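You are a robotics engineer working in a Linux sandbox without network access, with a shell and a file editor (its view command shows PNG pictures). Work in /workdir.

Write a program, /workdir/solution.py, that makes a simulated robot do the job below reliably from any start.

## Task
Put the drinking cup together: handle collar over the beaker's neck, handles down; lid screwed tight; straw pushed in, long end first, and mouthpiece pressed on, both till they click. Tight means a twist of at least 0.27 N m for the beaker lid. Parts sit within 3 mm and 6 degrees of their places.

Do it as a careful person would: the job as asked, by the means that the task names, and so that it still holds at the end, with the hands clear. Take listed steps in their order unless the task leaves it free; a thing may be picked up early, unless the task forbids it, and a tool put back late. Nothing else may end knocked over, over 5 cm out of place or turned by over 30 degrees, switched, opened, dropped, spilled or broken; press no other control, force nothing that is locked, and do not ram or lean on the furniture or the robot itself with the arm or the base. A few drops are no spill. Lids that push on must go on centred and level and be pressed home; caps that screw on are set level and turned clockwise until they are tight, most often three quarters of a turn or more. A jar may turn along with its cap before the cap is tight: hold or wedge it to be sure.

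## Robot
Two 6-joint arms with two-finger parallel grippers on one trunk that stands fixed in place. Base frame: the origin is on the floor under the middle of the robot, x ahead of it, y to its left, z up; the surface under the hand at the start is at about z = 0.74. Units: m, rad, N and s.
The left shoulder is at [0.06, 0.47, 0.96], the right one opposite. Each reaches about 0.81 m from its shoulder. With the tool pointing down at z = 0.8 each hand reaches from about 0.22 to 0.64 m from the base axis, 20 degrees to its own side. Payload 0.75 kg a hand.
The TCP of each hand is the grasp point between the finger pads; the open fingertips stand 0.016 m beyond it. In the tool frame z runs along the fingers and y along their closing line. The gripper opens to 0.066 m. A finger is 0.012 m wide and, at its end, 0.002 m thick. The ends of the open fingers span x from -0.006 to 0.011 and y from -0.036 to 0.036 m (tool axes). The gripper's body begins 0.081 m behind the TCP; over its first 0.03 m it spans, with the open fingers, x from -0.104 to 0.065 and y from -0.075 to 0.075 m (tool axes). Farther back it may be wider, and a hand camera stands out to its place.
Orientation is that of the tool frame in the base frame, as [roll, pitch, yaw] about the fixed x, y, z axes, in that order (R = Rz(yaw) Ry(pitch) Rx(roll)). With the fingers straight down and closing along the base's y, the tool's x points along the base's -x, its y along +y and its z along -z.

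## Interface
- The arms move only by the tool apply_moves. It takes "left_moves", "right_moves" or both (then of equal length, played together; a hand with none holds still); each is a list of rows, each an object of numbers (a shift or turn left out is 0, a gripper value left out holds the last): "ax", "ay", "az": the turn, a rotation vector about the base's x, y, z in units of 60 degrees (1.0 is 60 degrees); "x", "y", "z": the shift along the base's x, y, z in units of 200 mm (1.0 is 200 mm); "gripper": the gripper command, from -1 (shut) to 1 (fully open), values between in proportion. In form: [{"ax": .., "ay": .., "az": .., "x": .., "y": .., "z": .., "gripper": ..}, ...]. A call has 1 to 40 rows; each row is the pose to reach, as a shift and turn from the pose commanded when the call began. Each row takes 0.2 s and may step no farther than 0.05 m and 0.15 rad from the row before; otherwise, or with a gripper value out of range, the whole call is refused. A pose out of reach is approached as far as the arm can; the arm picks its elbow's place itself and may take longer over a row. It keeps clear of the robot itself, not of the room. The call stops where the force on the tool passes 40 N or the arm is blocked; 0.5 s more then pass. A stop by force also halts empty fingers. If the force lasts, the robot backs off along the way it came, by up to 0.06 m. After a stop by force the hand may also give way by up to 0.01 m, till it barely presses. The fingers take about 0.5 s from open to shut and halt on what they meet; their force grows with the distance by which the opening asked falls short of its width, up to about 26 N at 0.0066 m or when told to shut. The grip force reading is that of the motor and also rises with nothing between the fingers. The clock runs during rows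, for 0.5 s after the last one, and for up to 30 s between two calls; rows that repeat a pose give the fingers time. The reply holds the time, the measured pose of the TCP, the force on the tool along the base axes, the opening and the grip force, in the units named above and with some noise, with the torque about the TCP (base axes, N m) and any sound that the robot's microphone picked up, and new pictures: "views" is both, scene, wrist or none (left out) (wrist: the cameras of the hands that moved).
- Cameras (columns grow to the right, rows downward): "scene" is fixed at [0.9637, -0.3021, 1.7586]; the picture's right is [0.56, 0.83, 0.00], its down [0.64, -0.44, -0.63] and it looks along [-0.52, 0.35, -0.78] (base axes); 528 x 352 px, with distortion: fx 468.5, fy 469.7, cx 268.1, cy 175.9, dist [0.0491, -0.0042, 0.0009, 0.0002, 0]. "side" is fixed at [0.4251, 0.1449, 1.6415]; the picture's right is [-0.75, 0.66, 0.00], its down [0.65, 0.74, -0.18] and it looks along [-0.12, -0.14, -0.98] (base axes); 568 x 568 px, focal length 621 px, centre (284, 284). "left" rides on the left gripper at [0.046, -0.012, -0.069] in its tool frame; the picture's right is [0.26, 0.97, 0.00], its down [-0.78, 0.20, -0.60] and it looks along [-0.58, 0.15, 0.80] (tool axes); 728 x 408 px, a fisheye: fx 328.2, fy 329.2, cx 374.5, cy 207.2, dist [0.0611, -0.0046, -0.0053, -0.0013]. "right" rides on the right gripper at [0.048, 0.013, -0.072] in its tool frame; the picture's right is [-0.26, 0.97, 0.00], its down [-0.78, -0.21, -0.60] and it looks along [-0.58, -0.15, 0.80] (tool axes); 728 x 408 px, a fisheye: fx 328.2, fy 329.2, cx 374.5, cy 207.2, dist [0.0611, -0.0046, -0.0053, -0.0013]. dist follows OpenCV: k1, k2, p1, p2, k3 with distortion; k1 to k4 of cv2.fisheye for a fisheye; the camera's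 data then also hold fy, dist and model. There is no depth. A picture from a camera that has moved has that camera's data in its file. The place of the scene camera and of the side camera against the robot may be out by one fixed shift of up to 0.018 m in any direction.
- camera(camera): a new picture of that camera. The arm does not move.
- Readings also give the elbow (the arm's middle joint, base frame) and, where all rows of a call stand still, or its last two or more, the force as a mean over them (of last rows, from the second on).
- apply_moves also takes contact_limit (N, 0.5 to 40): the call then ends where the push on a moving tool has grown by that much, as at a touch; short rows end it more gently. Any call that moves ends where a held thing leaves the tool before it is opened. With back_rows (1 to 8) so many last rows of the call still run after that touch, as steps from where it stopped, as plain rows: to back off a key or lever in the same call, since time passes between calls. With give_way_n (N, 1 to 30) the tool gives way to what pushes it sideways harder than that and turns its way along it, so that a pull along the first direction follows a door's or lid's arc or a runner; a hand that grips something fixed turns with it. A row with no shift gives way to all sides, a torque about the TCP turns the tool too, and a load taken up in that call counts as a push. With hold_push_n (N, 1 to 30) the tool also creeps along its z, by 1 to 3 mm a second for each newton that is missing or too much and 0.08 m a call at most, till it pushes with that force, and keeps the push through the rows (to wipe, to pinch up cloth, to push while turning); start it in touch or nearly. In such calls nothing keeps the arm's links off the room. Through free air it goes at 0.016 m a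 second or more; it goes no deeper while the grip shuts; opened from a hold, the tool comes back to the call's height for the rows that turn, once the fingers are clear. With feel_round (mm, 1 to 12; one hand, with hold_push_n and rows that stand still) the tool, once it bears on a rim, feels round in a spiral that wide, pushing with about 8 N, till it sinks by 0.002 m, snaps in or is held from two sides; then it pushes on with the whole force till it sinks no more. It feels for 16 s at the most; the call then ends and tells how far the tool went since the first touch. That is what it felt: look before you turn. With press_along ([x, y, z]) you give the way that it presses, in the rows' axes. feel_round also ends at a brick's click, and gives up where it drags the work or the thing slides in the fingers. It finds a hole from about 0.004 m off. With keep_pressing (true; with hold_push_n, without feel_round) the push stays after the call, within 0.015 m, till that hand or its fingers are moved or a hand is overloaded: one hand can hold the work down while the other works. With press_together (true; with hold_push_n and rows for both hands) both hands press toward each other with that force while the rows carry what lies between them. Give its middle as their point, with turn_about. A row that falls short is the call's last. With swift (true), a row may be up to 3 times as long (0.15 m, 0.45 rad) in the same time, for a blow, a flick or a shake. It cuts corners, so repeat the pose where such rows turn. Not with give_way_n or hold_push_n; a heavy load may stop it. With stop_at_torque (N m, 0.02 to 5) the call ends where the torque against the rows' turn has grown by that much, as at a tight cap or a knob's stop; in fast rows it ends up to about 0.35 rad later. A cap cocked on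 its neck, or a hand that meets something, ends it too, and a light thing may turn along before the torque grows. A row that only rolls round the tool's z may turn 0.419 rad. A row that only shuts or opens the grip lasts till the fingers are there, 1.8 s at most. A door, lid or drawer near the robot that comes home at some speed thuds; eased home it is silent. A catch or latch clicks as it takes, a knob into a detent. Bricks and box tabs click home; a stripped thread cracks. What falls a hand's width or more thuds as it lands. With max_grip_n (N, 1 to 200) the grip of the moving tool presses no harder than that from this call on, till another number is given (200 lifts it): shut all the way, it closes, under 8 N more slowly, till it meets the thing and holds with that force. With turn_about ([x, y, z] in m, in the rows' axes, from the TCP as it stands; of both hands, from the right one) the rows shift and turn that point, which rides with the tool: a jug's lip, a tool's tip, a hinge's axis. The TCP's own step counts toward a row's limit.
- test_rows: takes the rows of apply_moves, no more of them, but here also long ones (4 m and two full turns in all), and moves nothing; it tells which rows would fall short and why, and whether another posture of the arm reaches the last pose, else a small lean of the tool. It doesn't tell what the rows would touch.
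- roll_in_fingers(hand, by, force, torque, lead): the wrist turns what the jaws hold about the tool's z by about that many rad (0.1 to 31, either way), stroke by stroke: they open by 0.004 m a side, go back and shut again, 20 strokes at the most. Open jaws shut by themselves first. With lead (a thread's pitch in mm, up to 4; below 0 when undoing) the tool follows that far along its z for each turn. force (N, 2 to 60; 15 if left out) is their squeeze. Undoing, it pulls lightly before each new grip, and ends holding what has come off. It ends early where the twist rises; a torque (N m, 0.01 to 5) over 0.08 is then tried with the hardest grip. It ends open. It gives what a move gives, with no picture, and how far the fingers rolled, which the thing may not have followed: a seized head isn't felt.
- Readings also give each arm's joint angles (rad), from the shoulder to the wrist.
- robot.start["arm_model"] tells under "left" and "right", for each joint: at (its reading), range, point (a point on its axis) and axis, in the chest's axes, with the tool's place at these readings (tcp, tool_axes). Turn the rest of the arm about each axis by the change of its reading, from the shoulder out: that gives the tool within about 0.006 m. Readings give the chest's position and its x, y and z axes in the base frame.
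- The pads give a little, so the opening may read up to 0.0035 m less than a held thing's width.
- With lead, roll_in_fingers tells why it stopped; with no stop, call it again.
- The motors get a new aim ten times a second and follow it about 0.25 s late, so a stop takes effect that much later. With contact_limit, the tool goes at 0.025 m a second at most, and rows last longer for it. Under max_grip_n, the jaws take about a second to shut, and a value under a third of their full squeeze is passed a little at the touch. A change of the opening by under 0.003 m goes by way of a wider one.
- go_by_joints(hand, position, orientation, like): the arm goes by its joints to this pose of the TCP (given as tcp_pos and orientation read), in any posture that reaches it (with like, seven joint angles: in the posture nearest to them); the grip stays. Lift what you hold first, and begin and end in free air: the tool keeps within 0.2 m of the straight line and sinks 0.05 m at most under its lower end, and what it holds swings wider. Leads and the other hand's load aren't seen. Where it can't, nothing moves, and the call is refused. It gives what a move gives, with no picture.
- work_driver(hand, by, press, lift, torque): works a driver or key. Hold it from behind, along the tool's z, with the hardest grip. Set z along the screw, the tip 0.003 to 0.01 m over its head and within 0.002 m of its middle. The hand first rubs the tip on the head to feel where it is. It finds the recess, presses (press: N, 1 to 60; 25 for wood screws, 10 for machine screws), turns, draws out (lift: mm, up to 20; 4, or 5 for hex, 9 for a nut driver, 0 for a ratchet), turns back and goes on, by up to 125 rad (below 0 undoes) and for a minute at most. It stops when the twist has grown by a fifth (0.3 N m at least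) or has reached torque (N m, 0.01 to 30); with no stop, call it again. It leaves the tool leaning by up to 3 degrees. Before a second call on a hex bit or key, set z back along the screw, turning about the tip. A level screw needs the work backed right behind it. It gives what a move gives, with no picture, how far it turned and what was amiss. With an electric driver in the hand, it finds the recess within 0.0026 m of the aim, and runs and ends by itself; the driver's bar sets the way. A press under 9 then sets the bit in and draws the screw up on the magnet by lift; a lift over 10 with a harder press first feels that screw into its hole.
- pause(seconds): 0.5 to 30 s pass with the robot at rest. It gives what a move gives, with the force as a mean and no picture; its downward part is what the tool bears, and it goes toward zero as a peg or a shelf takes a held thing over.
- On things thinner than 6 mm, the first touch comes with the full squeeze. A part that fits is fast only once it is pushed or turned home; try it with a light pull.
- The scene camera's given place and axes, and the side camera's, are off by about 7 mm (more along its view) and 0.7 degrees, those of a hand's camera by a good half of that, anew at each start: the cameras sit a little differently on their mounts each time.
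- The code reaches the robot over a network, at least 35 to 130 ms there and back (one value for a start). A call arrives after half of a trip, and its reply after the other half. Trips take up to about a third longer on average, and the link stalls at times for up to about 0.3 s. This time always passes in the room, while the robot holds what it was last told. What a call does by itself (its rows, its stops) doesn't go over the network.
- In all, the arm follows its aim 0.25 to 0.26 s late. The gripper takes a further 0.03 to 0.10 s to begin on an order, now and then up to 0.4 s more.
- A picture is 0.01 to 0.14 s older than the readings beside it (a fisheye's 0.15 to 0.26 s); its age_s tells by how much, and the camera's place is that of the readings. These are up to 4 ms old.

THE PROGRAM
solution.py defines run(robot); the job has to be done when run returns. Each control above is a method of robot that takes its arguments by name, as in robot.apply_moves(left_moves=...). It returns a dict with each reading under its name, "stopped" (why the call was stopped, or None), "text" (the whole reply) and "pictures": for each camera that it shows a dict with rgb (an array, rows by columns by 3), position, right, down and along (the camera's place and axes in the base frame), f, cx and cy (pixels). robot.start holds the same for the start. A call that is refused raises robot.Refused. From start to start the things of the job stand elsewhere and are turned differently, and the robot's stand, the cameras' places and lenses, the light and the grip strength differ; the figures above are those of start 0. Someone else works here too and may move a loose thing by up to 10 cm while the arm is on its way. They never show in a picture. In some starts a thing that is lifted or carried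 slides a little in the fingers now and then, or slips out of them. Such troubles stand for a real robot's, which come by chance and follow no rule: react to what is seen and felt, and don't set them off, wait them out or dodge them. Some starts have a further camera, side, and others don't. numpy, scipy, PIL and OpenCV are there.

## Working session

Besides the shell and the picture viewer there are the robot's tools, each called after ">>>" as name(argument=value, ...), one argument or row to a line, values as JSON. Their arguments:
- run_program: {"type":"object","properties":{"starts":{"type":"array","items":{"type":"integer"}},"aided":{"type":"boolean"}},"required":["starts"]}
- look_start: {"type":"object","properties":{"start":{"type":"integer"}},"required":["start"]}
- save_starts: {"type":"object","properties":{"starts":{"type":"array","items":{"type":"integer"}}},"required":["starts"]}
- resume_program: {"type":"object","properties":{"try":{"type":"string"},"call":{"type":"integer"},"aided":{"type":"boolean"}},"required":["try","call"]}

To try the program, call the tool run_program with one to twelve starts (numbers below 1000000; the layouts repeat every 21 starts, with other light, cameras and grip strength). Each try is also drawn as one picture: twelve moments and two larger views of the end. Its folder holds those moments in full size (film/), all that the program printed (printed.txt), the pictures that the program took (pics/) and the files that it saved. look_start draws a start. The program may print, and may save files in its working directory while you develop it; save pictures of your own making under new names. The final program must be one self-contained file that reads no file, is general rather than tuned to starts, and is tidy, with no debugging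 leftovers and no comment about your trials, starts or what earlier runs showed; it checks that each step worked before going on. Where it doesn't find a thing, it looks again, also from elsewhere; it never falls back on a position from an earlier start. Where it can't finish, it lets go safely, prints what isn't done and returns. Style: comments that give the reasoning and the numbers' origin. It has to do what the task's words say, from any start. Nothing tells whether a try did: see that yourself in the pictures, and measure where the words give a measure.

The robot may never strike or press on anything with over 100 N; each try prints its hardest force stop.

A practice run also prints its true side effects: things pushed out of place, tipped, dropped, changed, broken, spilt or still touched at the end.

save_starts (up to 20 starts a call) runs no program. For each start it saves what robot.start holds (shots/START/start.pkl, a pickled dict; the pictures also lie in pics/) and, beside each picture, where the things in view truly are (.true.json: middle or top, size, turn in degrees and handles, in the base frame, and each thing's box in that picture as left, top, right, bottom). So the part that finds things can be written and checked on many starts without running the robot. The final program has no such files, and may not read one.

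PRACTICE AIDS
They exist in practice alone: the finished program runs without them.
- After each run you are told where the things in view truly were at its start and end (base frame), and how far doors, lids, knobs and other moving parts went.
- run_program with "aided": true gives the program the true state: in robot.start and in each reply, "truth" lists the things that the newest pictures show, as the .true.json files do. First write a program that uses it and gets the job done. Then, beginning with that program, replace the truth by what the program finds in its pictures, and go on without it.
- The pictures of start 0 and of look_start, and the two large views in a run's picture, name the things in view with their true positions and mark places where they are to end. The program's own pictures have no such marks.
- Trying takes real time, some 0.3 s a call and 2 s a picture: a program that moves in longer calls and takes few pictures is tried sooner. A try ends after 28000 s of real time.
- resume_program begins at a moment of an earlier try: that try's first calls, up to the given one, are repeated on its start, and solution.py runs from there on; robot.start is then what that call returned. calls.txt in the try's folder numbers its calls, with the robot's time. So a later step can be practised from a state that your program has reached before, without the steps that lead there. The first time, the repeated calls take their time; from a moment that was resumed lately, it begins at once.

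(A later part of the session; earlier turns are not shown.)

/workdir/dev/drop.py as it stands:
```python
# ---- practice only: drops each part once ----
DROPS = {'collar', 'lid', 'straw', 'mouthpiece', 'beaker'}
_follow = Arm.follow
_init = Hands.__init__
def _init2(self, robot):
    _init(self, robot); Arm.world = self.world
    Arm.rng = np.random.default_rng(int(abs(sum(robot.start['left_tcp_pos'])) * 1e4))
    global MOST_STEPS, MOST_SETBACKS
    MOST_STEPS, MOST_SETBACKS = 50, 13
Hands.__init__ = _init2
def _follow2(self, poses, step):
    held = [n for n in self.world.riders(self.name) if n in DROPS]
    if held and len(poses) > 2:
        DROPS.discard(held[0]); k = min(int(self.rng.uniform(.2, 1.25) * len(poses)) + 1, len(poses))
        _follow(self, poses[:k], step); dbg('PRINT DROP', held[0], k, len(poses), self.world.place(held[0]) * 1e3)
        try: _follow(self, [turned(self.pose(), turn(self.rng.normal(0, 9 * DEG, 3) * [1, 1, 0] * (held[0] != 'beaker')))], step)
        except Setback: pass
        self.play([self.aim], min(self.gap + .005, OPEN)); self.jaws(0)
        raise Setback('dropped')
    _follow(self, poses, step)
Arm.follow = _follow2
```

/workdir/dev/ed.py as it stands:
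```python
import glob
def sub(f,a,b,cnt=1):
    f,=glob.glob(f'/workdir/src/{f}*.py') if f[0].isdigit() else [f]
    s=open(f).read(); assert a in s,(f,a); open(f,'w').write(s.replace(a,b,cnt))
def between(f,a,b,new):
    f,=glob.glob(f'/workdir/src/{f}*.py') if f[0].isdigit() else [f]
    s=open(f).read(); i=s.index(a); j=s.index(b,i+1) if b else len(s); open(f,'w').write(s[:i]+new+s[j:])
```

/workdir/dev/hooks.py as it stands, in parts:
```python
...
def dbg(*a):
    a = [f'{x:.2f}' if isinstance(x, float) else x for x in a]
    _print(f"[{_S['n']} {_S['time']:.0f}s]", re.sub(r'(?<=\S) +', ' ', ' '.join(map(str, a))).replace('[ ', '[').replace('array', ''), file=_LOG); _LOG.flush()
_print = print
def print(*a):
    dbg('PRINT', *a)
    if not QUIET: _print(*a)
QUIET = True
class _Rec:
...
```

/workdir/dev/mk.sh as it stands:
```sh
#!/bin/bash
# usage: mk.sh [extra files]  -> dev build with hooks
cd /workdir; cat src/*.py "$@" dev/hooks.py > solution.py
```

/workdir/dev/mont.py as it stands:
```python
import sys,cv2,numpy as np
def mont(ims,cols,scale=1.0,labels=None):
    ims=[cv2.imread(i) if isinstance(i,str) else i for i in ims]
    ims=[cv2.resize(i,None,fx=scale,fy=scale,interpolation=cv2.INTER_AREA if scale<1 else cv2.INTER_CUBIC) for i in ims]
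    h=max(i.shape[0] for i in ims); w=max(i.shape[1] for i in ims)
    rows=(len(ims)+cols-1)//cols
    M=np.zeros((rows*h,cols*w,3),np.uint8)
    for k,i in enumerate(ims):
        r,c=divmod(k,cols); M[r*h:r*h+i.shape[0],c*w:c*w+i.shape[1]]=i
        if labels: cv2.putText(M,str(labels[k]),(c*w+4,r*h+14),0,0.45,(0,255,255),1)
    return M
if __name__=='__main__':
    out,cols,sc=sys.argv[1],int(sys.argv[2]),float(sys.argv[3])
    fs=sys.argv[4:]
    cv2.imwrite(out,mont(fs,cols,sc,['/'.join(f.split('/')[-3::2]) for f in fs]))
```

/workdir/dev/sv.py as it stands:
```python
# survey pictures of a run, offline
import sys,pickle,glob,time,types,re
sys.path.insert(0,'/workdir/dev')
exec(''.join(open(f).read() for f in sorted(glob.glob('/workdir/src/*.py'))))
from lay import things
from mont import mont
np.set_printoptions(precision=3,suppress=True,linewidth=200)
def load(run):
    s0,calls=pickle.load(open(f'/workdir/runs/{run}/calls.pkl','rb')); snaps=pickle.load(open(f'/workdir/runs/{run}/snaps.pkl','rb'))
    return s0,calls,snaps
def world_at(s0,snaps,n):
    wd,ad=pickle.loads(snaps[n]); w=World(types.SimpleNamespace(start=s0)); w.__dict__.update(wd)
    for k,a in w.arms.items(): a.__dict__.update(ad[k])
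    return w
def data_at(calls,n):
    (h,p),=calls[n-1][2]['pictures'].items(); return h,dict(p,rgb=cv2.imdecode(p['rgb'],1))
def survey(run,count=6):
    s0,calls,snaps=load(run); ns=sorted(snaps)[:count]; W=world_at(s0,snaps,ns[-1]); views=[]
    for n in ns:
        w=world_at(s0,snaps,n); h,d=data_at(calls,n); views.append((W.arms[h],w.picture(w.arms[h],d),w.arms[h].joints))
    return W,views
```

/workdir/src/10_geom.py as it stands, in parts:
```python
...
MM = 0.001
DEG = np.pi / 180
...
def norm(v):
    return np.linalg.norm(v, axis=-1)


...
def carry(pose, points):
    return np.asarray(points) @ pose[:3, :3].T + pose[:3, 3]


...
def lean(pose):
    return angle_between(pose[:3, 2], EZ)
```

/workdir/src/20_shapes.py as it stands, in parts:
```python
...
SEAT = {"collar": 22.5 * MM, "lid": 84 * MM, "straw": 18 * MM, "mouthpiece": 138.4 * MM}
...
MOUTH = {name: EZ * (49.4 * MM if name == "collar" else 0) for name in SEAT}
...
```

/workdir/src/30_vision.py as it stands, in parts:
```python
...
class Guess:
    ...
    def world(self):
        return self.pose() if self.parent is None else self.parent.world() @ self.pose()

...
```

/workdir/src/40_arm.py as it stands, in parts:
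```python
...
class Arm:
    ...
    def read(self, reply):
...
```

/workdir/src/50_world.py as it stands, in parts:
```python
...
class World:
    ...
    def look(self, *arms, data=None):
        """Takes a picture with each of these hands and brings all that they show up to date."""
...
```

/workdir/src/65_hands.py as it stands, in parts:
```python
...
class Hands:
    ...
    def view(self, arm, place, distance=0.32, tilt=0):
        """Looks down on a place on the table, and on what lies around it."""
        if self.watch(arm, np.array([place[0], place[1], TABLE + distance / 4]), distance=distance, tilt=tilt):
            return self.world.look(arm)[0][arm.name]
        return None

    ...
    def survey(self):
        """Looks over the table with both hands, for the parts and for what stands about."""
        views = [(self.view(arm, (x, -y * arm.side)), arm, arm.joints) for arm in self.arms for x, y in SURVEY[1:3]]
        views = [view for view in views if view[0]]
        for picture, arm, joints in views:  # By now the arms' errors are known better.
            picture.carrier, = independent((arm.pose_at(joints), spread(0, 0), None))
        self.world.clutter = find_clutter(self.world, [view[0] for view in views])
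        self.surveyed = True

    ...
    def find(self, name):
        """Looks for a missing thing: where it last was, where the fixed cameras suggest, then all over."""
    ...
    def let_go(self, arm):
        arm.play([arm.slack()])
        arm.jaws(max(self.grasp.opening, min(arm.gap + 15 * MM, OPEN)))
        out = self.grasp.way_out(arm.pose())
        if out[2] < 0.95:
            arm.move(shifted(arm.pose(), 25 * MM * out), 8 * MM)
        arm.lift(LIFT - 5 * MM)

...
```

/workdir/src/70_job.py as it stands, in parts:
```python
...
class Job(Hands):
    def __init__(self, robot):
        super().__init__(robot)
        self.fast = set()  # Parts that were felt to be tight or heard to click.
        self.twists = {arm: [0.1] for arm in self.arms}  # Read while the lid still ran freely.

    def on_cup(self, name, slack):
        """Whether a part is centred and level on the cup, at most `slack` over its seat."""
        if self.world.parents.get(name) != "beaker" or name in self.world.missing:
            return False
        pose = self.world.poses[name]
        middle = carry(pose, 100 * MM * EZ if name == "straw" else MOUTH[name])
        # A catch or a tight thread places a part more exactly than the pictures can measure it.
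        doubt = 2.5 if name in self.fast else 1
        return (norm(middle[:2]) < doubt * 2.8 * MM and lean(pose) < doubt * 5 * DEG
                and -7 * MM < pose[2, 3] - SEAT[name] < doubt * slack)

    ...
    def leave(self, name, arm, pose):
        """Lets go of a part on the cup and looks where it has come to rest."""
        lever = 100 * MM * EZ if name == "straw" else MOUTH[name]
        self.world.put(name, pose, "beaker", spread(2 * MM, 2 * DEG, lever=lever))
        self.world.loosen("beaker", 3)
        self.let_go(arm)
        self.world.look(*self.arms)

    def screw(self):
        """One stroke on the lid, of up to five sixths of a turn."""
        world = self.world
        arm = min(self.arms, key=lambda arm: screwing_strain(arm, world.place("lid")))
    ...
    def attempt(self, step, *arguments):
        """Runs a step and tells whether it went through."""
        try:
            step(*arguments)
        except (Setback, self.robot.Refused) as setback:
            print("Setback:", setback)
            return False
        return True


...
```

```bash
cd /workdir && export OMP_NUM_THREADS=1 && python3 - <<'E'
exec(open('/workdir/dev/ed.py').read())
sub('65','''        views = [view for view in views if view[0]]
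''','''        views = [view for view in views if view[0]]
        for name in ("beaker", "collar", "lid"):  # Left unfound, a round part would pass for a vessel.
            if name in self.world.missing:
                self.find(name)
''')
sub('70','''        except (Setback, self.robot.Refused) as setback:
            print("Setback:", setback)''','''        except Exception as setback:  # Whatever goes wrong, the hands must still get to let go safely.
            print(f"{type(setback).__name__}: {setback}")''')
sub('/workdir/dev/hooks.py','''    dbg('PRINT', *a)
''','''    dbg('PRINT', *a)
    if 'Error' in str(a) or 'error' in str(a): dbg(traceback.format_exc()); _print('CRASH', *a)
''')
open('/workdir/dev/cup.py','w').write('''_handle = Job.handle
def _handle2(self, name, to_cup):
    if name == 'mouthpiece' and not hasattr(self, 'x'):
        self.x = 1; return _handle(self, 'beaker', False)
    _handle(self, name, to_cup)
Job.handle = _handle2
''')
E
dev/mk.sh dev/drop.py dev/cup.py; grep -vE 'stops so far|> watch|> recover' runs/018_start3/log.txt | awk -F'[[ ]' '$2>=178 && $2<=239' | sed -E 's/ (bea|str|hol|mou|col) [0-9]+\/[0-9]+(\[[^]]*\])?(t[0-9]+\/[0-9]+)?//g' | cut -c1-130 | head -30
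```

```text
[178 298s] look r lid 88/115[1 -1 3]t180/0 0.2s
[178 298s] PRINT locate lid 3 ('kept', None, 0, ([1., -1., 3.])) lid[495. 110.] y110 t180 z-3
[178 298s] > take lid left c1.9 p30 w62
[178 298s] > park right
[182 311s] look l lid 332/332[-3 1 3]t180/0 0.8s
[184 313s] look l lid 334/382[-5 0 3]t180/0 0.5s
[187 316s] look l lid 434/434[-5 0 3]t180/0 0.7s
[191 322s] look l lid 440/440[-3 -1 4]t178/3 1.0s
[191 322s] < take gap 61.00 lean 3.17
[191 322s] > to_table
[191 322s] > set_down lid 
[193 329s] look l lid 440/440[-2 3 4]t179/0 0.5s
[195 331s] look l lid 440/440[-2 3 4]t179/0 0.2s
[201 337s] look l lid 338/338 0.2s
[201 337s] > take collar left c0.7 p0 w22
[205 349s] look l 0.5s
[207 351s] look l 0.2s
[210 354s] look l 0.4s
[213 358s] look l 0.7s
[213 358s] < take gap 20.90 lean 0.10
[213 358s] > fit collar left 
[217 364s] look lr 0.6s
[218 366s] > enter collar left
[220 366s] look lr 0.6s
[226 371s] look lr 0.6s
[229 373s] look lr 0.6s
[229 373s] < enter True col[390. 117.] y108 t0 z22OLD
[230 376s] > leave collar left 
[235 380s] look lr 0.6s
[235 380s] < leave [0.4 -1.4 22.6] 0.10 col[390. 117.] y108 t0 z22OLD bea[391. 117.] y-52 t0 z0OLD
```

```bash
cd /workdir && export OMP_NUM_THREADS=1 && cat > /tmp/d7.py <<'E'
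exec(open('/workdir/dev/sv.py').read())
for run in sorted(glob.glob('runs/01[68]_*')):
    snaps=pickle.load(open(run+'/snaps.pkl','rb')); R=[]
    for n in sorted(snaps):
        wd,_=pickle.loads(snaps[n])
        if wd['parents'].get('collar')=='beaker':
            p=wd['poses']['collar']; R.append((n,norm(carry(p,MOUTH['collar'])[:2])*1e3,(p[2,3]-SEAT['collar'])*1e3,lean(p)/DEG,'collar' in wd['missing']))
    R=np.array(R,float); print(run[5:],R[0].round(1),'max',R.max(0).round(1)[1:],R[:,2].min().round(1),R[R[:,1].argmax(),0])
E
python3 /tmp/d7.py
```

```text
016_start15 [56.   0.9  0.1  0.2  0. ] max [1.  1.  0.7 0. ] 0.1 237.0
016_start19 [59.   0.8  0.4  0.3  0. ] max [1.6 0.9 0.7 0. ] 0.0 258.0
016_start20 [82.   0.9  0.1  0.3  0. ] max [1.3 0.7 0.6 0. ] -0.2 128.0
016_start4 [58.   0.1  0.3  0.1  0. ] max [1.1 1.1 0.7 0. ] -0.3 223.0
016_start7 [61.   1.2  0.4  0.3  0. ] max [1.5 0.7 0.7 0. ] -0.3 74.0
016_start8 [84.   0.9  0.2  0.2  0. ] max [1.1 0.6 0.5 0. ] 0.0 135.0
018_start11 [111.    0.6   0.1   0.1   0. ] max [3.  1.1 2.1 0. ] -1.3 137.0
018_start12 [124.    1.    0.3   0.    0. ] max [2.3 0.9 2.3 0. ] -1.5 319.0
018_start18 [70.   0.9  0.   1.9  0. ] max [2.1 1.2 1.9 0. ] -0.6 394.0
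018_start3 [82.   0.3  0.1  0.2  0. ] max [3.1 0.9 1.2 0. ] -5.3 193.0
018_start6 [102.    0.7   0.3   0.    0. ] max [4.6 5.7 1.6 0. ] -0.6 399.0
018_start9 [107.    0.7   0.2   0.1   0. ] max [2.  0.4 0.6 1. ] -0.5 758.0
```

```bash
cd /workdir && export OMP_NUM_THREADS=1 && python3 - <<'E'
exec(open('/workdir/dev/ed.py').read())
sub('70','''        self.let_go(arm)
        self.world.look(*self.arms)

    def screw''','''        self.let_go(arm)
        self.world.look(*self.arms)
        if name == "collar" and self.on_cup(name, 2.5 * MM):
            self.fast.add(name)

    def screw''')
sub('70','# Parts that were felt to be tight or heard to click.','# Parts that were seen to seat (the collar), felt to be tight or heard to click.')
sub('70','# A catch or a tight thread places','# A seat, a catch or a tight thread places')
E
dev/mk.sh dev/drop.py dev/cup.py
```

```text
(no output)
```

>>> run_program(
  starts=[3,9,10,14,16],
  aided=true,
)

```text
start 3: the program ran to its end; ended at 770 s after 536 calls; force stops 0; side effects: none; picture: runs/019_start3/film.png
truly, at the start (base frame, m): drinking beaker middle [0.391, 0.117, 0.789], turned -51.0 degrees; handle collar middle [0.623, 0.131, 0.771], turned 121.0 degrees; beaker lid middle [0.494, 0.182, 0.753], turned 92.0 degrees; valve straw middle [0.347, 0.006, 0.808], turned -76.0 degrees; mouthpiece middle [0.358, -0.036, 0.778], turned -76.0 degrees; straw holder middle [0.353, -0.015, 0.756], turned -76.0 degrees; lid middle [0.58, 0.33, 0.9], turned -60.0 degrees; foam ball middle [0.476, -0.201, 0.772], turned -87.0 degrees; tumbler middle [0.445, 0.33, 0.786], turned -90.0 degrees; second target rod middle [0.552, -0.196, 0.774], turned to -0.0 degrees (shut 0.0, open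 8.0); travel mug middle [0.58, 0.33, 0.816], turned -60.0 degrees; foam ball middle [0.641, -0.087, 0.772], turned -83.0 degrees; wooden peg middle [0.43, 0.5, 0.77], turned -90.0 degrees; wooden peg middle [0.564, 0.482, 0.776], turned -90.0 degrees; foam ball middle [0.508, -0.392, 0.773], turned -75.0 degrees; first target rod middle [0.701, -0.08, 0.774], turned to -0.0 degrees (shut 0.0, open 8.0)
truly, at the end (base frame, m): drinking beaker middle [0.459, 0.123, 0.789], turned -77.0 degrees; handle collar middle [0.459, 0.123, 0.793], turned 75.0 degrees; beaker lid middle [0.459, 0.123, 0.837], turned 6.0 degrees; valve straw middle [0.459, 0.123, 0.824], turned -86.0 degrees; mouthpiece middle [0.459, 0.123, 0.893], turned -159.0 degrees; tumbler middle [0.445, 0.33, 0.786], turned -90.0 degrees; lid middle [0.58, 0.33, 0.9], turned -60.0 degrees; foam ball middle [0.476, -0.201, 0.772], turned -87.0 degrees; foam ball middle [0.508, -0.392, 0.773], turned -75.0 degrees; wooden peg middle [0.43, 0.5, 0.77], turned -90.0 degrees; travel mug middle [0.58, 0.33, 0.816], turned -60.0 degrees; second target rod middle [0.552, -0.196, 0.774], turned to -0.0 degrees (shut 0.0, open 8.0); fifth target rod middle [0.567, -0.377, 0.774], turned to 0.0 degrees (shut 0.0, open 8.0); wooden peg middle [0.43, 0.57, 0.77], turned -90.0 degrees; straw holder middle [0.353, -0.015, 0.756], turned -76.0 degrees; wooden peg middle [0.564, 0.482, 0.776], turned -90.0 degrees
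truly, parts that move: second target rod turns from 0 (shut) to 8 (open) degrees: -0 at the start, -0 to -0 on the way, -0 at the end; first target rod turns from 0 (shut) to 8 (open) degrees: -0 at the start, -0 to -0 on the way, -0 at the end; fifth target rod turns from 0 (shut) to 8 (open) degrees: 0 at the start, 0 to 0 on the way, 0 at the end; fourth target rod turns from 0 (shut) to 8 (open) degrees: 0 at the start, 0 to 0 on the way, 0 at the end; seventh target button slides from 0 (shut) to 3 (open) mm: -0 at the start, -0 to -0 on the way, -0 at the end; sixth target button slides from 0 (shut) to 3 (open) mm: -0 at the start, -0 to -0 on the way, -0 at the end; first servo bracket turns from -2 (shut) to 90 (open) degrees: -1.6 at the start, -1.6 to -1.6 on the way, -1.6 at the end; second servo bracket turns from -1 (shut) to 90 (open) degrees: -1.2 at the start, -1.2 to -1.2 on the way, -1.2 at the end

start 9: the program ran to its end; ended at 647 s after 409 calls; force stops 0; side effects: none; picture: runs/019_start9/film.png
truly, at the start (base frame, m): drinking beaker middle [0.263, -0.046, 0.789], turned -77.0 degrees; handle collar middle [0.681, 0.181, 0.771], turned 153.0 degrees; beaker lid middle [0.461, 0.227, 0.753], turned 79.0 degrees; valve straw middle [0.278, 0.11, 0.808], turned -50.0 degrees; mouthpiece middle [0.306, 0.076, 0.778], turned -50.0 degrees; foam ball middle [0.476, -0.101, 0.772], turned -87.0 degrees; lid middle [0.58, 0.43, 0.9], turned -60.0 degrees; straw holder middle [0.292, 0.093, 0.756], turned -50.0 degrees; second target rod middle [0.552, -0.096, 0.774], turned to -0.0 degrees (shut 0.0, open 8.0); tumbler middle [0.445, 0.43, 0.786], turned -90.0 degrees; travel mug middle [0.58, 0.43, 0.816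], turned -60.0 degrees; foam ball middle [0.508, -0.292, 0.773], turned -75.0 degrees; foam ball middle [0.641, 0.013, 0.772], turned -83.0 degrees; fifth target rod middle [0.567, -0.277, 0.774], turned to 0.0 degrees (shut 0.0, open 8.0); first target rod middle [0.701, 0.02, 0.774], turned to -0.0 degrees (shut 0.0, open 8.0); wooden peg middle [0.43, 0.6, 0.77], turned -90.0 degrees
truly, at the end (base frame, m): drinking beaker middle [0.347, -0.066, 0.789], turned -97.0 degrees; handle collar middle [0.347, -0.065, 0.793], turned 105.0 degrees; beaker lid middle [0.347, -0.066, 0.837], turned -80.0 degrees; valve straw middle [0.278, -0.093, 0.746], turned 13.0 degrees; mouthpiece middle [0.306, 0.076, 0.778], turned -50.0 degrees; tumbler middle [0.445, 0.43, 0.786], turned -90.0 degrees; foam ball middle [0.508, -0.292, 0.773], turned -75.0 degrees; lid middle [0.58, 0.43, 0.9], turned -60.0 degrees; straw holder middle [0.292, 0.093, 0.756], turned -50.0 degrees; foam ball middle [0.465, -0.488, 0.77], turned -53.0 degrees; fifth target rod middle [0.567, -0.277, 0.774], turned to 0.0 degrees (shut 0.0, open 8.0); foam ball middle [0.476, -0.101, 0.772], turned -87.0 degrees; fourth target rod middle [0.547, -0.427, 0.772], turned to 0.0 degrees (shut 0.0, open 8.0); travel mug middle [0.58, 0.43, 0.816], turned -60.0 degrees; foam ball middle [0.47, -0.577, 0.783], turned -57.0 degrees; second target rod middle [0.552, -0.096, 0.774], turned to -0.0 degrees (shut 0.0, open 8.0)
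truly, parts that move: second target rod turns from 0 (shut) to 8 (open) degrees: -0 at the start, -0 to -0 on the way, -0 at the end; fifth target rod turns from 0 (shut) to 8 (open) degrees: 0 at the start, 0 to 0 on the way, 0 at the end; first target rod turns from 0 (shut) to 8 (open) degrees: -0 at the start, -0 to -0 on the way, -0 at the end; fourth target rod turns from 0 (shut) to 8 (open) degrees: 0 at the start, 0 to 0 on the way, 0 at the end; sixth target rod turns from 0 (shut) to 8 (open) degrees: 0 at the start, 0 to 0 on the way, 0 at the end; first servo bracket turns from -2 (shut) to 90 (open) degrees: -1.6 at the start, -1.6 to -1.6 on the way, -1.6 at the end; seventh target button slides from 0 (shut) to 3 (open) mm: -0 at the start, -0 to -0 on the way, -0 at the end; second servo bracket turns from -1 (shut) to 90 (open) degrees: -1.2 at the start, -1.2 to -1.2 on the way, -1.2 at the end

start 10: the program ran to its end; ended at 811 s after 583 calls; force stops 0; side effects: none; picture: runs/019_start10/film.png
truly, at the start (base frame, m): drinking beaker middle [0.354, 0.009, 0.789], turned 71.0 degrees; handle collar middle [0.531, 0.133, 0.771], turned -160.0 degrees; beaker lid middle [0.397, 0.2, 0.753], turned -163.0 degrees; valve straw middle [0.381, -0.095, 0.808], turned -79.0 degrees; mouthpiece middle [0.389, -0.138, 0.778], turned -79.0 degrees; straw holder middle [0.385, -0.116, 0.756], turned -79.0 degrees; foam ball middle [0.476, -0.201, 0.772], turned -87.0 degrees; second target rod middle [0.552, -0.196, 0.774], turned to -0.0 degrees (shut 0.0, open 8.0); lid middle [0.58, 0.33, 0.9], turned -60.0 degrees; tumbler middle [0.445, 0.33, 0.786], turned -90.0 degrees; foam ball middle [0.641, -0.087, 0.772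], turned -83.0 degrees; foam ball middle [0.508, -0.392, 0.773], turned -75.0 degrees; travel mug middle [0.58, 0.33, 0.816], turned -60.0 degrees; fifth target rod middle [0.567, -0.377, 0.774], turned to 0.0 degrees (shut 0.0, open 8.0)
truly, at the end (base frame, m): drinking beaker middle [0.315, 0.047, 0.789], turned 108.0 degrees; handle collar middle [0.315, 0.047, 0.793], turned 41.0 degrees; beaker lid middle [0.315, 0.047, 0.837], turned 29.0 degrees; valve straw middle [0.315, 0.047, 0.824], turned -90.0 degrees; mouthpiece middle [0.315, 0.047, 0.893], turned -53.0 degrees; tumbler middle [0.445, 0.33, 0.786], turned -90.0 degrees; lid middle [0.58, 0.33, 0.9], turned -60.0 degrees; foam ball middle [0.476, -0.201, 0.772], turned -87.0 degrees; foam ball middle [0.508, -0.392, 0.773], turned -75.0 degrees; straw holder middle [0.385, -0.116, 0.756], turned -78.0 degrees; wooden peg middle [0.43, 0.5, 0.77], turned -90.0 degrees; travel mug middle [0.58, 0.33, 0.816], turned -60.0 degrees; second target rod middle [0.552, -0.196, 0.774], turned to -0.0 degrees (shut 0.0, open 8.0); fifth target rod middle [0.567, -0.377, 0.774], turned to 0.0 degrees (shut 0.0, open 8.0); wooden peg middle [0.43, 0.57, 0.77], turned -90.0 degrees; wooden peg middle [0.564, 0.482, 0.776], turned -90.0 degrees
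truly, parts that move: second target rod turns from 0 (shut) to 8 (open) degrees: -0 at the start, -0 to -0 on the way, -0 at the end; fifth target rod turns from 0 (shut) to 8 (open) degrees: 0 at the start, 0 to 0 on the way, 0 at the end; first target rod turns from 0 (shut) to 8 (open) degrees: -0 at the start, -0 to -0 on the way, -0 at the end; fourth target rod turns from 0 (shut) to 8 (open) degrees: 0 at the start, 0 to 0 on the way, 0 at the end; seventh target button slides from 0 (shut) to 3 (open) mm: -0 at the start, -0 to -0 on the way, -0 at the end; fifth servo bracket turns from -1 (shut) to 90 (open) degrees: -1.4 at the start, -1.4 to -1.4 on the way, -1.4 at the end

start 14: the program ran to its end; ended at 861 s after 602 calls; force stops 0; side effects: none; picture: runs/019_start14/film.png
truly, at the start (base frame, m): drinking beaker middle [0.421, 0.036, 0.789], turned 91.0 degrees; handle collar middle [0.586, 0.086, 0.771], turned -66.0 degrees; beaker lid middle [0.448, 0.169, 0.753], turned -169.0 degrees; valve straw middle [0.358, -0.087, 0.808], turned -117.0 degrees; mouthpiece middle [0.338, -0.127, 0.778], turned -117.0 degrees; lid middle [0.58, 0.33, 0.9], turned -60.0 degrees; tumbler middle [0.445, 0.33, 0.786], turned -90.0 degrees; travel mug middle [0.58, 0.33, 0.816], turned -60.0 degrees; straw holder middle [0.348, -0.107, 0.756], turned -117.0 degrees; foam ball middle [0.476, -0.201, 0.772], turned -87.0 degrees; foam ball middle [0.641, -0.087, 0.772], turned -83.0 degrees; wooden peg middle [0.43, 0.5, 0.77], turned -90.0 degrees; second target rod middle [0.552, -0.196, 0.774], turned to -0.0 degrees (shut 0.0, open 8.0); wooden peg middle [0.564, 0.482, 0.776], turned -90.0 degrees; first target rod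 middle [0.701, -0.08, 0.774], turned to -0.0 degrees (shut 0.0, open 8.0)
truly, at the end (base frame, m): drinking beaker middle [0.318, 0.06, 0.789], turned 117.0 degrees; handle collar middle [0.318, 0.06, 0.793], turned -21.0 degrees; beaker lid middle [0.318, 0.06, 0.837], turned 41.0 degrees; valve straw middle [0.318, 0.06, 0.824], turned -110.0 degrees; mouthpiece middle [0.318, 0.06, 0.893], turned -123.0 degrees; tumbler middle [0.445, 0.33, 0.786], turned -90.0 degrees; lid middle [0.58, 0.33, 0.9], turned -60.0 degrees; foam ball middle [0.476, -0.201, 0.772], turned -87.0 degrees; straw holder middle [0.349, -0.107, 0.756], turned -116.0 degrees; foam ball middle [0.508, -0.392, 0.773], turned -75.0 degrees; wooden peg middle [0.43, 0.5, 0.77], turned -90.0 degrees; travel mug middle [0.58, 0.33, 0.816], turned -60.0 degrees; second target rod middle [0.552, -0.196, 0.774], turned to -0.0 degrees (shut 0.0, open 8.0); fifth target rod middle [0.567, -0.377, 0.774], turned to 0.0 degrees (shut 0.0, open 8.0); wooden peg middle [0.43, 0.57, 0.77], turned -90.0 degrees; wooden peg middle [0.564, 0.482, 0.776], turned -90.0 degrees
truly, parts that move: second target rod turns from 0 (shut) to 8 (open) degrees: -0 at the start, -0 to -0 on the way, -0 at the end; first target rod turns from 0 (shut) to 8 (open) degrees: -0 at the start, -0 to -0 on the way, -0 at the end; fifth target rod turns from 0 (shut) to 8 (open) degrees: 0 at the start, 0 to 0 on the way, 0 at the end; fourth target rod turns from 0 (shut) to 8 (open) degrees: 0 at the start, 0 to 0 on the way, 0 at the end; seventh target button slides from 0 (shut) to 3 (open) mm: -0 at the start, -0 to -0 on the way, -0 at the end; first servo bracket turns from -2 (shut) to 90 (open) degrees: -1.6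 at the start, -1.6 to -1.6 on the way, -1.6 at the end; fifth servo bracket turns from -1 (shut) to 90 (open) degrees: -1.4 at the start, -1.4 to -1.4 on the way, -1.4 at the end; second servo bracket turns from -1 (shut) to 90 (open) degrees: -1.2 at the start, -1.2 to -1.2 on the way, -1.2 at the end

start 16: the program ran to its end; ended at 840 s after 501 calls; force stops 0; side effects: none; picture: runs/019_start16/film.png
truly, at the start (base frame, m): drinking beaker middle [0.383, -0.029, 0.789], turned -179.0 degrees; handle collar middle [0.603, 0.1, 0.771], turned 128.0 degrees; beaker lid middle [0.461, 0.102, 0.753], turned 13.0 degrees; valve straw middle [0.499, -0.054, 0.808], turned -99.0 degrees; mouthpiece middle [0.492, -0.098, 0.778], turned -99.0 degrees; foam ball middle [0.526, -0.201, 0.772], turned -87.0 degrees; straw holder middle [0.495, -0.076, 0.756], turned -99.0 degrees; tumbler middle [0.495, 0.33, 0.786], turned -90.0 degrees; second target rod middle [0.602, -0.196, 0.774], turned to -0.0 degrees (shut 0.0, open 8.0); lid middle [0.63, 0.33, 0.9], turned -60.0 degrees; foam ball middle [0.558, -0.392, 0.773], turned -75.0 degrees; travel mug middle [0.63, 0.33, 0.816], turned -60.0 degrees; fifth target rod middle [0.617, -0.377, 0.774], turned to 0.0 degrees (shut 0.0, open 8.0)
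truly, at the end (base frame, m): drinking beaker middle [0.341, 0.0, 0.789], turned 162.0 degrees; handle collar middle [0.341, 0.0, 0.793], turned -48.0 degrees; beaker lid middle [0.341, 0.0, 0.837], turned 166.0 degrees; valve straw middle [0.341, 0.0, 0.824], turned 111.0 degrees; mouthpiece middle [0.256, -0.026, 0.748], turned 117.0 degrees; tumbler middle [0.495, 0.33, 0.786], turned -90.0 degrees; lid middle [0.63, 0.33, 0.9], turned -60.0 degrees; foam ball middle [0.526, -0.201, 0.772], turned -87.0 degrees; wooden peg middle [0.48, 0.5, 0.77], turned -90.0 degrees; foam ball middle [0.558, -0.392, 0.773], turned -75.0 degrees; travel mug middle [0.63, 0.33, 0.816], turned -60.0 degrees; straw holder middle [0.494, -0.078, 0.756], turned -100.0 degrees; second target rod middle [0.602, -0.196, 0.774], turned to -0.0 degrees (shut 0.0, open 8.0); fifth target rod middle [0.617, -0.377, 0.774], turned to 0.0 degrees (shut 0.0, open 8.0); wooden peg middle [0.48, 0.57, 0.77], turned -90.0 degrees; wooden peg middle [0.614, 0.482, 0.776], turned -90.0 degrees
truly, parts that move: second target rod turns from 0 (shut) to 8 (open) degrees: -0 at the start, -0 to -0 on the way, -0 at the end; fifth target rod turns from 0 (shut) to 8 (open) degrees: 0 at the start, 0 to 0 on the way, 0 at the end; first target rod turns from 0 (shut) to 8 (open) degrees: -0 at the start, -0 to -0 on the way, -0 at the end; seventh target button slides from 0 (shut) to 3 (open) mm: -0 at the start, -0 to -0 on the way, -0 at the end; fourth target rod turns from 0 (shut) to 8 (open) degrees: 0 at the start, 0 to 0 on the way, 0 at the end; second servo bracket turns from -1 (shut) to 90 (open) degrees: -1.2 at the start, -1.2 to -1.2 on the way, -1.2 at the end; fifth servo bracket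 turns from -1 (shut) to 90 (open) degrees: -1.4 at the start, -1.4 to -1.4 on the way, -1.4 at the end
```

```bash
cd /workdir && wc -l src/*.py dev/*.py && cat dev/mk.sh dev/ev.sh dev/sum.sh && dev/ev.sh 019 30
```

```text
    98 src/10_geom.py
   107 src/20_shapes.py
   436 src/30_vision.py
    68 src/35_fingers.py
   246 src/40_arm.py
   250 src/50_world.py
    73 src/55_clutter.py
   221 src/60_plan.py
   256 src/65_hands.py
   266 src/70_job.py
    43 dev/20_shapes_old.py
   270 dev/30_vision_old.py
    64 dev/base0.py
    51 dev/cal.py
    58 dev/cal2.py
    12 dev/calls.py
    15 dev/cl.py
    18 dev/crop.py
     6 dev/cup.py
    21 dev/drop.py
    15 dev/ds.py
     7 dev/ed.py
    24 dev/err.py
    30 dev/fing0.py
    75 dev/fing1.py
   100 dev/hooks.py
    22 dev/lag.py
    26 dev/lay.py
    19 dev/lst.py
    15 dev/mont.py
    28 dev/pl.py
    19 dev/pl2.py
    23 dev/roc.py
    35 dev/stiff.py
    21 dev/sv.py
    17 dev/t1.py
    12 dev/t2.py
   118 dev/t3.py
     6 dev/t4.py
     7 dev/tq.py
  3198 total
#!/bin/bash
# usage: mk.sh [extra files]  -> dev build with hooks
cd /workdir; cat src/*.py "$@" dev/hooks.py > solution.py
#!/bin/bash
# notable events of runs
for d in /workdir/runs/$1*; do echo "== $(basename $d): $(grep -c '> take' $d/log.txt) takes, torque $(grep '< stroke' $d/log.txt | awk '{print $5,$6}' | tr '\n' ' ') snaps $(grep -c '< press heard' $d/log.txt)"; grep -E 'PRINT|REFUSED|enter False|set_down|press_again|> find|put_aside|Traceback|Error|TEXT|< watch' $d/log.txt | grep -vE 'stops so far|heard: snap$|Setback: dropped|> find|thud' | cut -c1-150 | head -${2:-10}; done
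#!/bin/bash
# step summary of a run
grep -vE ' look |> (watch|park|enter|stroke|leave|press|recover)|stops so far|mount' /workdir/runs/$1/log.txt | cut -c1-${2:-130}
== 019_start10: 10 takes, torque False 0.10 True 0.61  snaps 2
[34 48s] PRINT DROP collar 9 11 [374.4 16.9 864.2]
[47 72s] PRINT locate collar 3 ('new', None, 65, ([2., -1., -1.])) col[321. 113.] y104 t65 z-21
[60 96s] > set_down collar 
[132 193s] PRINT DROP lid 13 13 [352.8 8.1 853.8]
[147 221s] PRINT locate lid 3 ('kept', 'beaker', 0, ([1., -1., -1.])) lid[356. 10.] y-175 t0 z89
[247 360s] PRINT DROP straw 3 5 [365.9 -58.6 855.7]
[260 380s] PRINT locate straw 3 ('kept', None, 88, ([-1., -0., 0.])) str[342. -83.] y-49 t88 z-5
[316 457s] > set_down beaker 
[317 459s] PRINT DROP beaker 2 4 [337.4 28.6 767. ]
[323 465s] > set_down beaker 
[325 467s] PRINT Setback: the beaker isn't in the fingers as it was
[338 493s] PRINT locate straw 3 MISSING str[306. 295.] y-96 t10 z170
[346 501s] PRINT locate straw 3 MISSING str[306. 295.] y-96 t11 z171
[352 508s] PRINT locate straw 3 MISSING str[306. 295.] y-96 t11 z171
[358 514s] PRINT locate straw 3 MISSING str[306. 295.] y-96 t11 z172
[364 520s] PRINT locate straw 3 MISSING str[306. 295.] y-96 t11 z172
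[370 526s] PRINT locate straw 3 MISSING str[306. 295.] y-96 t10 z172
[376 537s] PRINT locate straw 3 MISSING str[306. 295.] y-95 t10 z173
[382 546s] PRINT locate straw 3 ('new', None, 84, ([88., 132., -158.])) str[306. 295.] y-95 t10 z173
[382 546s] > set_down beaker 
[397 580s] PRINT Setback: the straw isn't where it was
[406 595s] PRINT locate straw 3 ('kept', 'beaker', 1, ([3., -4., 0.])) str[314. 47.] y-90 t0 z18
[406 595s] > press_again straw
[440 635s] PRINT DROP mouthpiece 5 10 [364.7 -216.4 803.5]
[455 654s] PRINT locate mouthpiece 3 ('new', None, 106, ([1., -4., 1.])) mou[358. -189.] y105 t100 z-2
[475 683s] PRINT Setback: the mouthpiece isn't in the fingers as it was
[511 721s] PRINT Setback: the mouthpiece isn't in the fingers as it was
[521 744s] PRINT locate lid 3 ('kept', 'beaker', 1, ([2., -2., -1.])) lid[314. 47.] y29 t0 z84
[535 761s] < enter False mou[314. 46.] y-54 t1 z144
[556 778s] < enter False mou[315. 47.] y-53 t1 z149
== 019_start14: 9 takes, torque False 0.04 True 0.44  snaps 2
[37 60s] PRINT DROP collar 10 10 [422.5 36.9 809.4]
[51 83s] PRINT locate collar 3 ('new', 'beaker', 29, ([3., 3., -0.])) col[427. 41.] y-53 t29 z28
[102 153s] PRINT DROP lid 2 8 [450.1 146. 841. ]
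[116 175s] PRINT locate lid 3 ('kept', None, 0, ([2., 1., 0.])) lid[451. 161.] y-163 t0 z0
[254 367s] PRINT DROP straw 2 6 [373.4 -72.1 796.1]
[267 387s] PRINT locate straw 3 ('new', None, 42, ([3., 1., -1.])) str[406. -26.] y-89 t42 z-4
[280 416s] > set_down straw 
[343 502s] < enter False str[415. 43.] y-142 t1 z110
[383 553s] > set_down beaker 
[384 556s] PRINT DROP beaker 6 7 [319.9 60.1 768.7]
[390 563s] > set_down beaker 
[393 568s] PRINT Setback: something is in the way of the left hand
[403 583s] PRINT locate lid 3 MISSING lid[294. 300.] y38 t8 z229
[404 583s] < watch False
[404 583s] < watch False
[404 583s] < watch False
[407 590s] < watch False
[407 590s] < watch False
[413 597s] PRINT locate lid 3 MISSING lid[295. 300.] y38 t8 z230
[419 604s] PRINT locate lid 3 MISSING lid[295. 300.] y38 t8 z231
[425 611s] PRINT locate lid 3 MISSING lid[295. 300.] y38 t8 z231
[431 618s] PRINT locate lid 3 MISSING lid[295. 300.] y38 t8 z232
[437 626s] PRINT locate lid 3 MISSING lid[295. 300.] y37 t8 z232
[443 637s] PRINT locate lid 3 MISSING lid[295. 300.] y37 t7 z232
[449 646s] PRINT locate lid 3 ('kept', 'beaker', 7, ([-11., -9., 17.])) lid[295. 300.] y37 t7 z232
[449 646s] > set_down beaker 
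[453 659s] PRINT Setback: something is in the way of the left hand
[463 674s] PRINT locate lid 3 MISSING lid[294. 302.] y34 t10 z229
[464 674s] < watch False
[464 674s] < watch False
== 019_start16: 15 takes, torque False 0.04 True 0.36  snaps 1
[34 52s] PRINT DROP collar 6 13 [506.5 25.2 865. ]
[47 73s] PRINT locate collar 3 ('new', None, 65, ([-2., 0., -1.])) col[541. 42.] y139 t65 z-21
[60 98s] > set_down collar 
[119 191s] PRINT DROP lid 4 9 [430.7 38.8 871.3]
[133 212s] PRINT locate lid 3 ('kept', None, 0, ([-3., 0., 0.])) lid[433. 34.] y12 t0 z0
[258 389s] PRINT DROP straw 4 10 [430. -31.5 873.5]
[272 413s] PRINT locate straw 3 ('kept', None, 88, ([-2., 2., -2.])) str[474. -23.] y-72 t86 z-4
[283 438s] PRINT Setback: the jaws missed the straw
[294 460s] PRINT locate straw 3 ('kept', None, 88, ([-1., 1., -2.])) str[475. -29.] y-80 t86 z-5
[305 483s] > set_down straw 
[306 491s]   TEXT apply_moves stopped in row 5 (left hand): the held thing left the tool; the commanded pose is now the measured one
[306 491s] PRINT Setback: the left hand fell short: stopped in row 5 (left hand): the held thing left the tool; the commanded pose is now the measured
[318 516s] PRINT locate straw 3 ('new', None, 90, ([-3., 1., -1.])) str[476. -55.] y-91 t90 z19
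[329 540s] > set_down beaker 
[330 542s] PRINT DROP beaker 3 6 [349.3 5.3 782. ]
[339 553s] PRINT Setback: no hand can take the straw as it lies
[348 574s] PRINT locate straw 3 ('new', None, 89, ([-3., 1., -0.])) str[476. -58.] y-94 t90 z20
[348 574s] PRINT Setback: no hand can take the straw as it lies
[359 605s] PRINT locate straw 3 ('new', None, 90, ([-3., 0., -1.])) str[476. -58.] y-94 t90 z20
[359 605s] PRINT Setback: no hand can take the straw as it lies
[370 634s] PRINT locate straw 3 ('new', None, 89, ([-4., 0., -1.])) str[476. -58.] y-94 t90 z20
[440 739s] > set_down beaker 
[466 776s] PRINT DROP mouthpiece 10 10 [336.2 2.6 904.8]
[479 798s] PRINT locate mouthpiece 3 ('new', None, 100, ([-3., 1., 0.])) mou[256. -26.] y117 t100 z-5
[484 812s]   TEXT apply_moves stopped in row 1 (right hand): the arm was blocked (arm near the robot's body); the commanded pose is now the measured o
[484 812s] PRINT Setback: the right hand fell short: stopped in row 1 (right hand): the arm was blocked (arm near the robot's body); the commanded pos
[492 824s]   TEXT apply_moves right hand out of reach, approached as far as the arm can: row 2 (row 2: the arm would meet the robot's body; short by 0
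[492 824s] PRINT Setback: the right hand fell short: out of reach
[494 825s] REFUSED go_by_joints it found no way there; nothing moved
[494 825s] PRINT Setback: the right hand can't go there: it found no way there; nothing moved
== 019_start3: 14 takes, torque False 0.04 True 0.36  snaps 2
[34 49s] PRINT DROP collar 7 12 [495.7 97.1 853.7]
[47 69s] PRINT locate collar 3 ('kept', None, 0, ([1., 1., -0.])) col[481. 106.] y117 t0 z0
[97 130s] PRINT Setback: the lid isn't where it was
[106 144s] PRINT locate lid 3 ('kept', None, 0, ([-0., 1., 0.])) lid[408. 226.] y93 t0 z0
[116 164s] > set_down beaker 
[117 166s] PRINT DROP beaker 3 6 [344.2 115.2 767.8]
[142 198s] PRINT DROP lid 7 8 [342.1 113.3 868. ]
[156 218s] PRINT locate lid 3 ('new', None, 180, ([-1., 0., 2.])) lid[426. 105.] y47 t180 z0
[176 248s] > set_down lid 
[320 466s] PRINT DROP straw 3 8 [369.7 49.2 861.6]
[333 486s] PRINT locate straw 3 ('new', None, 36, ([1., -2., -2.])) str[367. 57.] y-38 t37 z-2
[344 511s] > set_down straw 
[430 628s] > set_down beaker 
[453 656s] PRINT DROP mouthpiece 10 10 [320.1 142.1 910.4]
[465 673s] PRINT locate mouthpiece 3 ('new', None, 102, ([-2., 0., 3.])) mou[306. 196.] y-13 t100 z-4
[478 696s] > set_down beaker 
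== 019_start9: 17 takes, torque False 0.05 True 0.44  snaps 0
[25 38s] PRINT Setback: the collar isn't where it was
[34 52s] PRINT locate collar 3 ('new', None, 65, ([-4., -2., 0.])) col[618. 113.] y157 t65 z-21
[48 79s] > set_down collar 
[49 86s] PRINT DROP collar 9 11 [459.8 96.1 794.9]
[63 110s] PRINT locate collar 3 ('kept', None, 0, ([-4., -1., -0.])) col[438. 122.] y121 t0 z0
[74 133s]   TEXT apply_moves stopped in row 8 (left hand): the held thing left the tool; the commanded pose is now the measured one
[74 133s] PRINT Setback: the left hand fell short: stopped in row 8 (left hand): the held thing left the tool; the commanded pose is now the measured 
[85 152s] PRINT locate collar 3 ('kept', None, 0, ([-4., -1., -0.])) col[435. 126.] y120 t0 z0
[132 218s] PRINT DROP lid 16 16 [257.3 -48.4 857.2]
[145 240s] PRINT locate lid 3 ('new', None, 170, ([-5., -0., 4.])) lid[206. -118.] y-129 t180 z-3
[155 259s] > set_down beaker 
[156 261s] PRINT DROP beaker 5 6 [340.5 -62. 767.3]
[183 296s] > set_down lid 
[209 333s] > set_down lid 
[349 526s] PRINT DROP straw 12 12 [309.9 -121.5 864.7]
[362 545s] PRINT locate straw 3 ('kept', None, 88, ([-6., -2., 0.])) str[278. -93.] y13 t88 z-5
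[366 560s]   TEXT apply_moves left hand out of reach, approached as far as the arm can: row 4 (row 4: the arm would meet the robot's body; short by 0.
[366 560s] PRINT Setback: the left hand fell short: out of reach
[372 573s]   TEXT apply_moves left hand out of reach, approached as far as the arm can: row 4 (row 4: the arm would meet the robot's body; short by 0.
[372 573s] PRINT Setback: the left hand fell short: out of reach
[380 587s]   TEXT apply_moves left hand out of reach, approached as far as the arm can: row 3 (row 3: the arm would meet the robot's body; short by 0.
[380 587s] PRINT Setback: the left hand fell short: out of reach
[386 601s]   TEXT apply_moves left hand out of reach, approached as far as the arm can: row 4 (row 4: the arm would meet the robot's body; short by 0.
[386 601s] PRINT Setback: the left hand fell short: out of reach
[392 614s]   TEXT apply_moves left hand out of reach, approached as far as the arm can: row 4 (row 4: the arm would meet the robot's body; short by 0.
[392 614s] PRINT Setback: the left hand fell short: out of reach
[398 626s]   TEXT apply_moves left hand out of reach, approached as far as the arm can: row 4 (row 4: the arm would meet the robot's body; short by 0.
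[398 626s] PRINT Setback: the left hand fell short: out of reach
[404 639s]   TEXT apply_moves left hand out of reach, approached as far as the arm can: row 4 (row 4: the arm would meet the robot's body; short by 0.
[404 639s] PRINT Setback: the left hand fell short: out of reach
```

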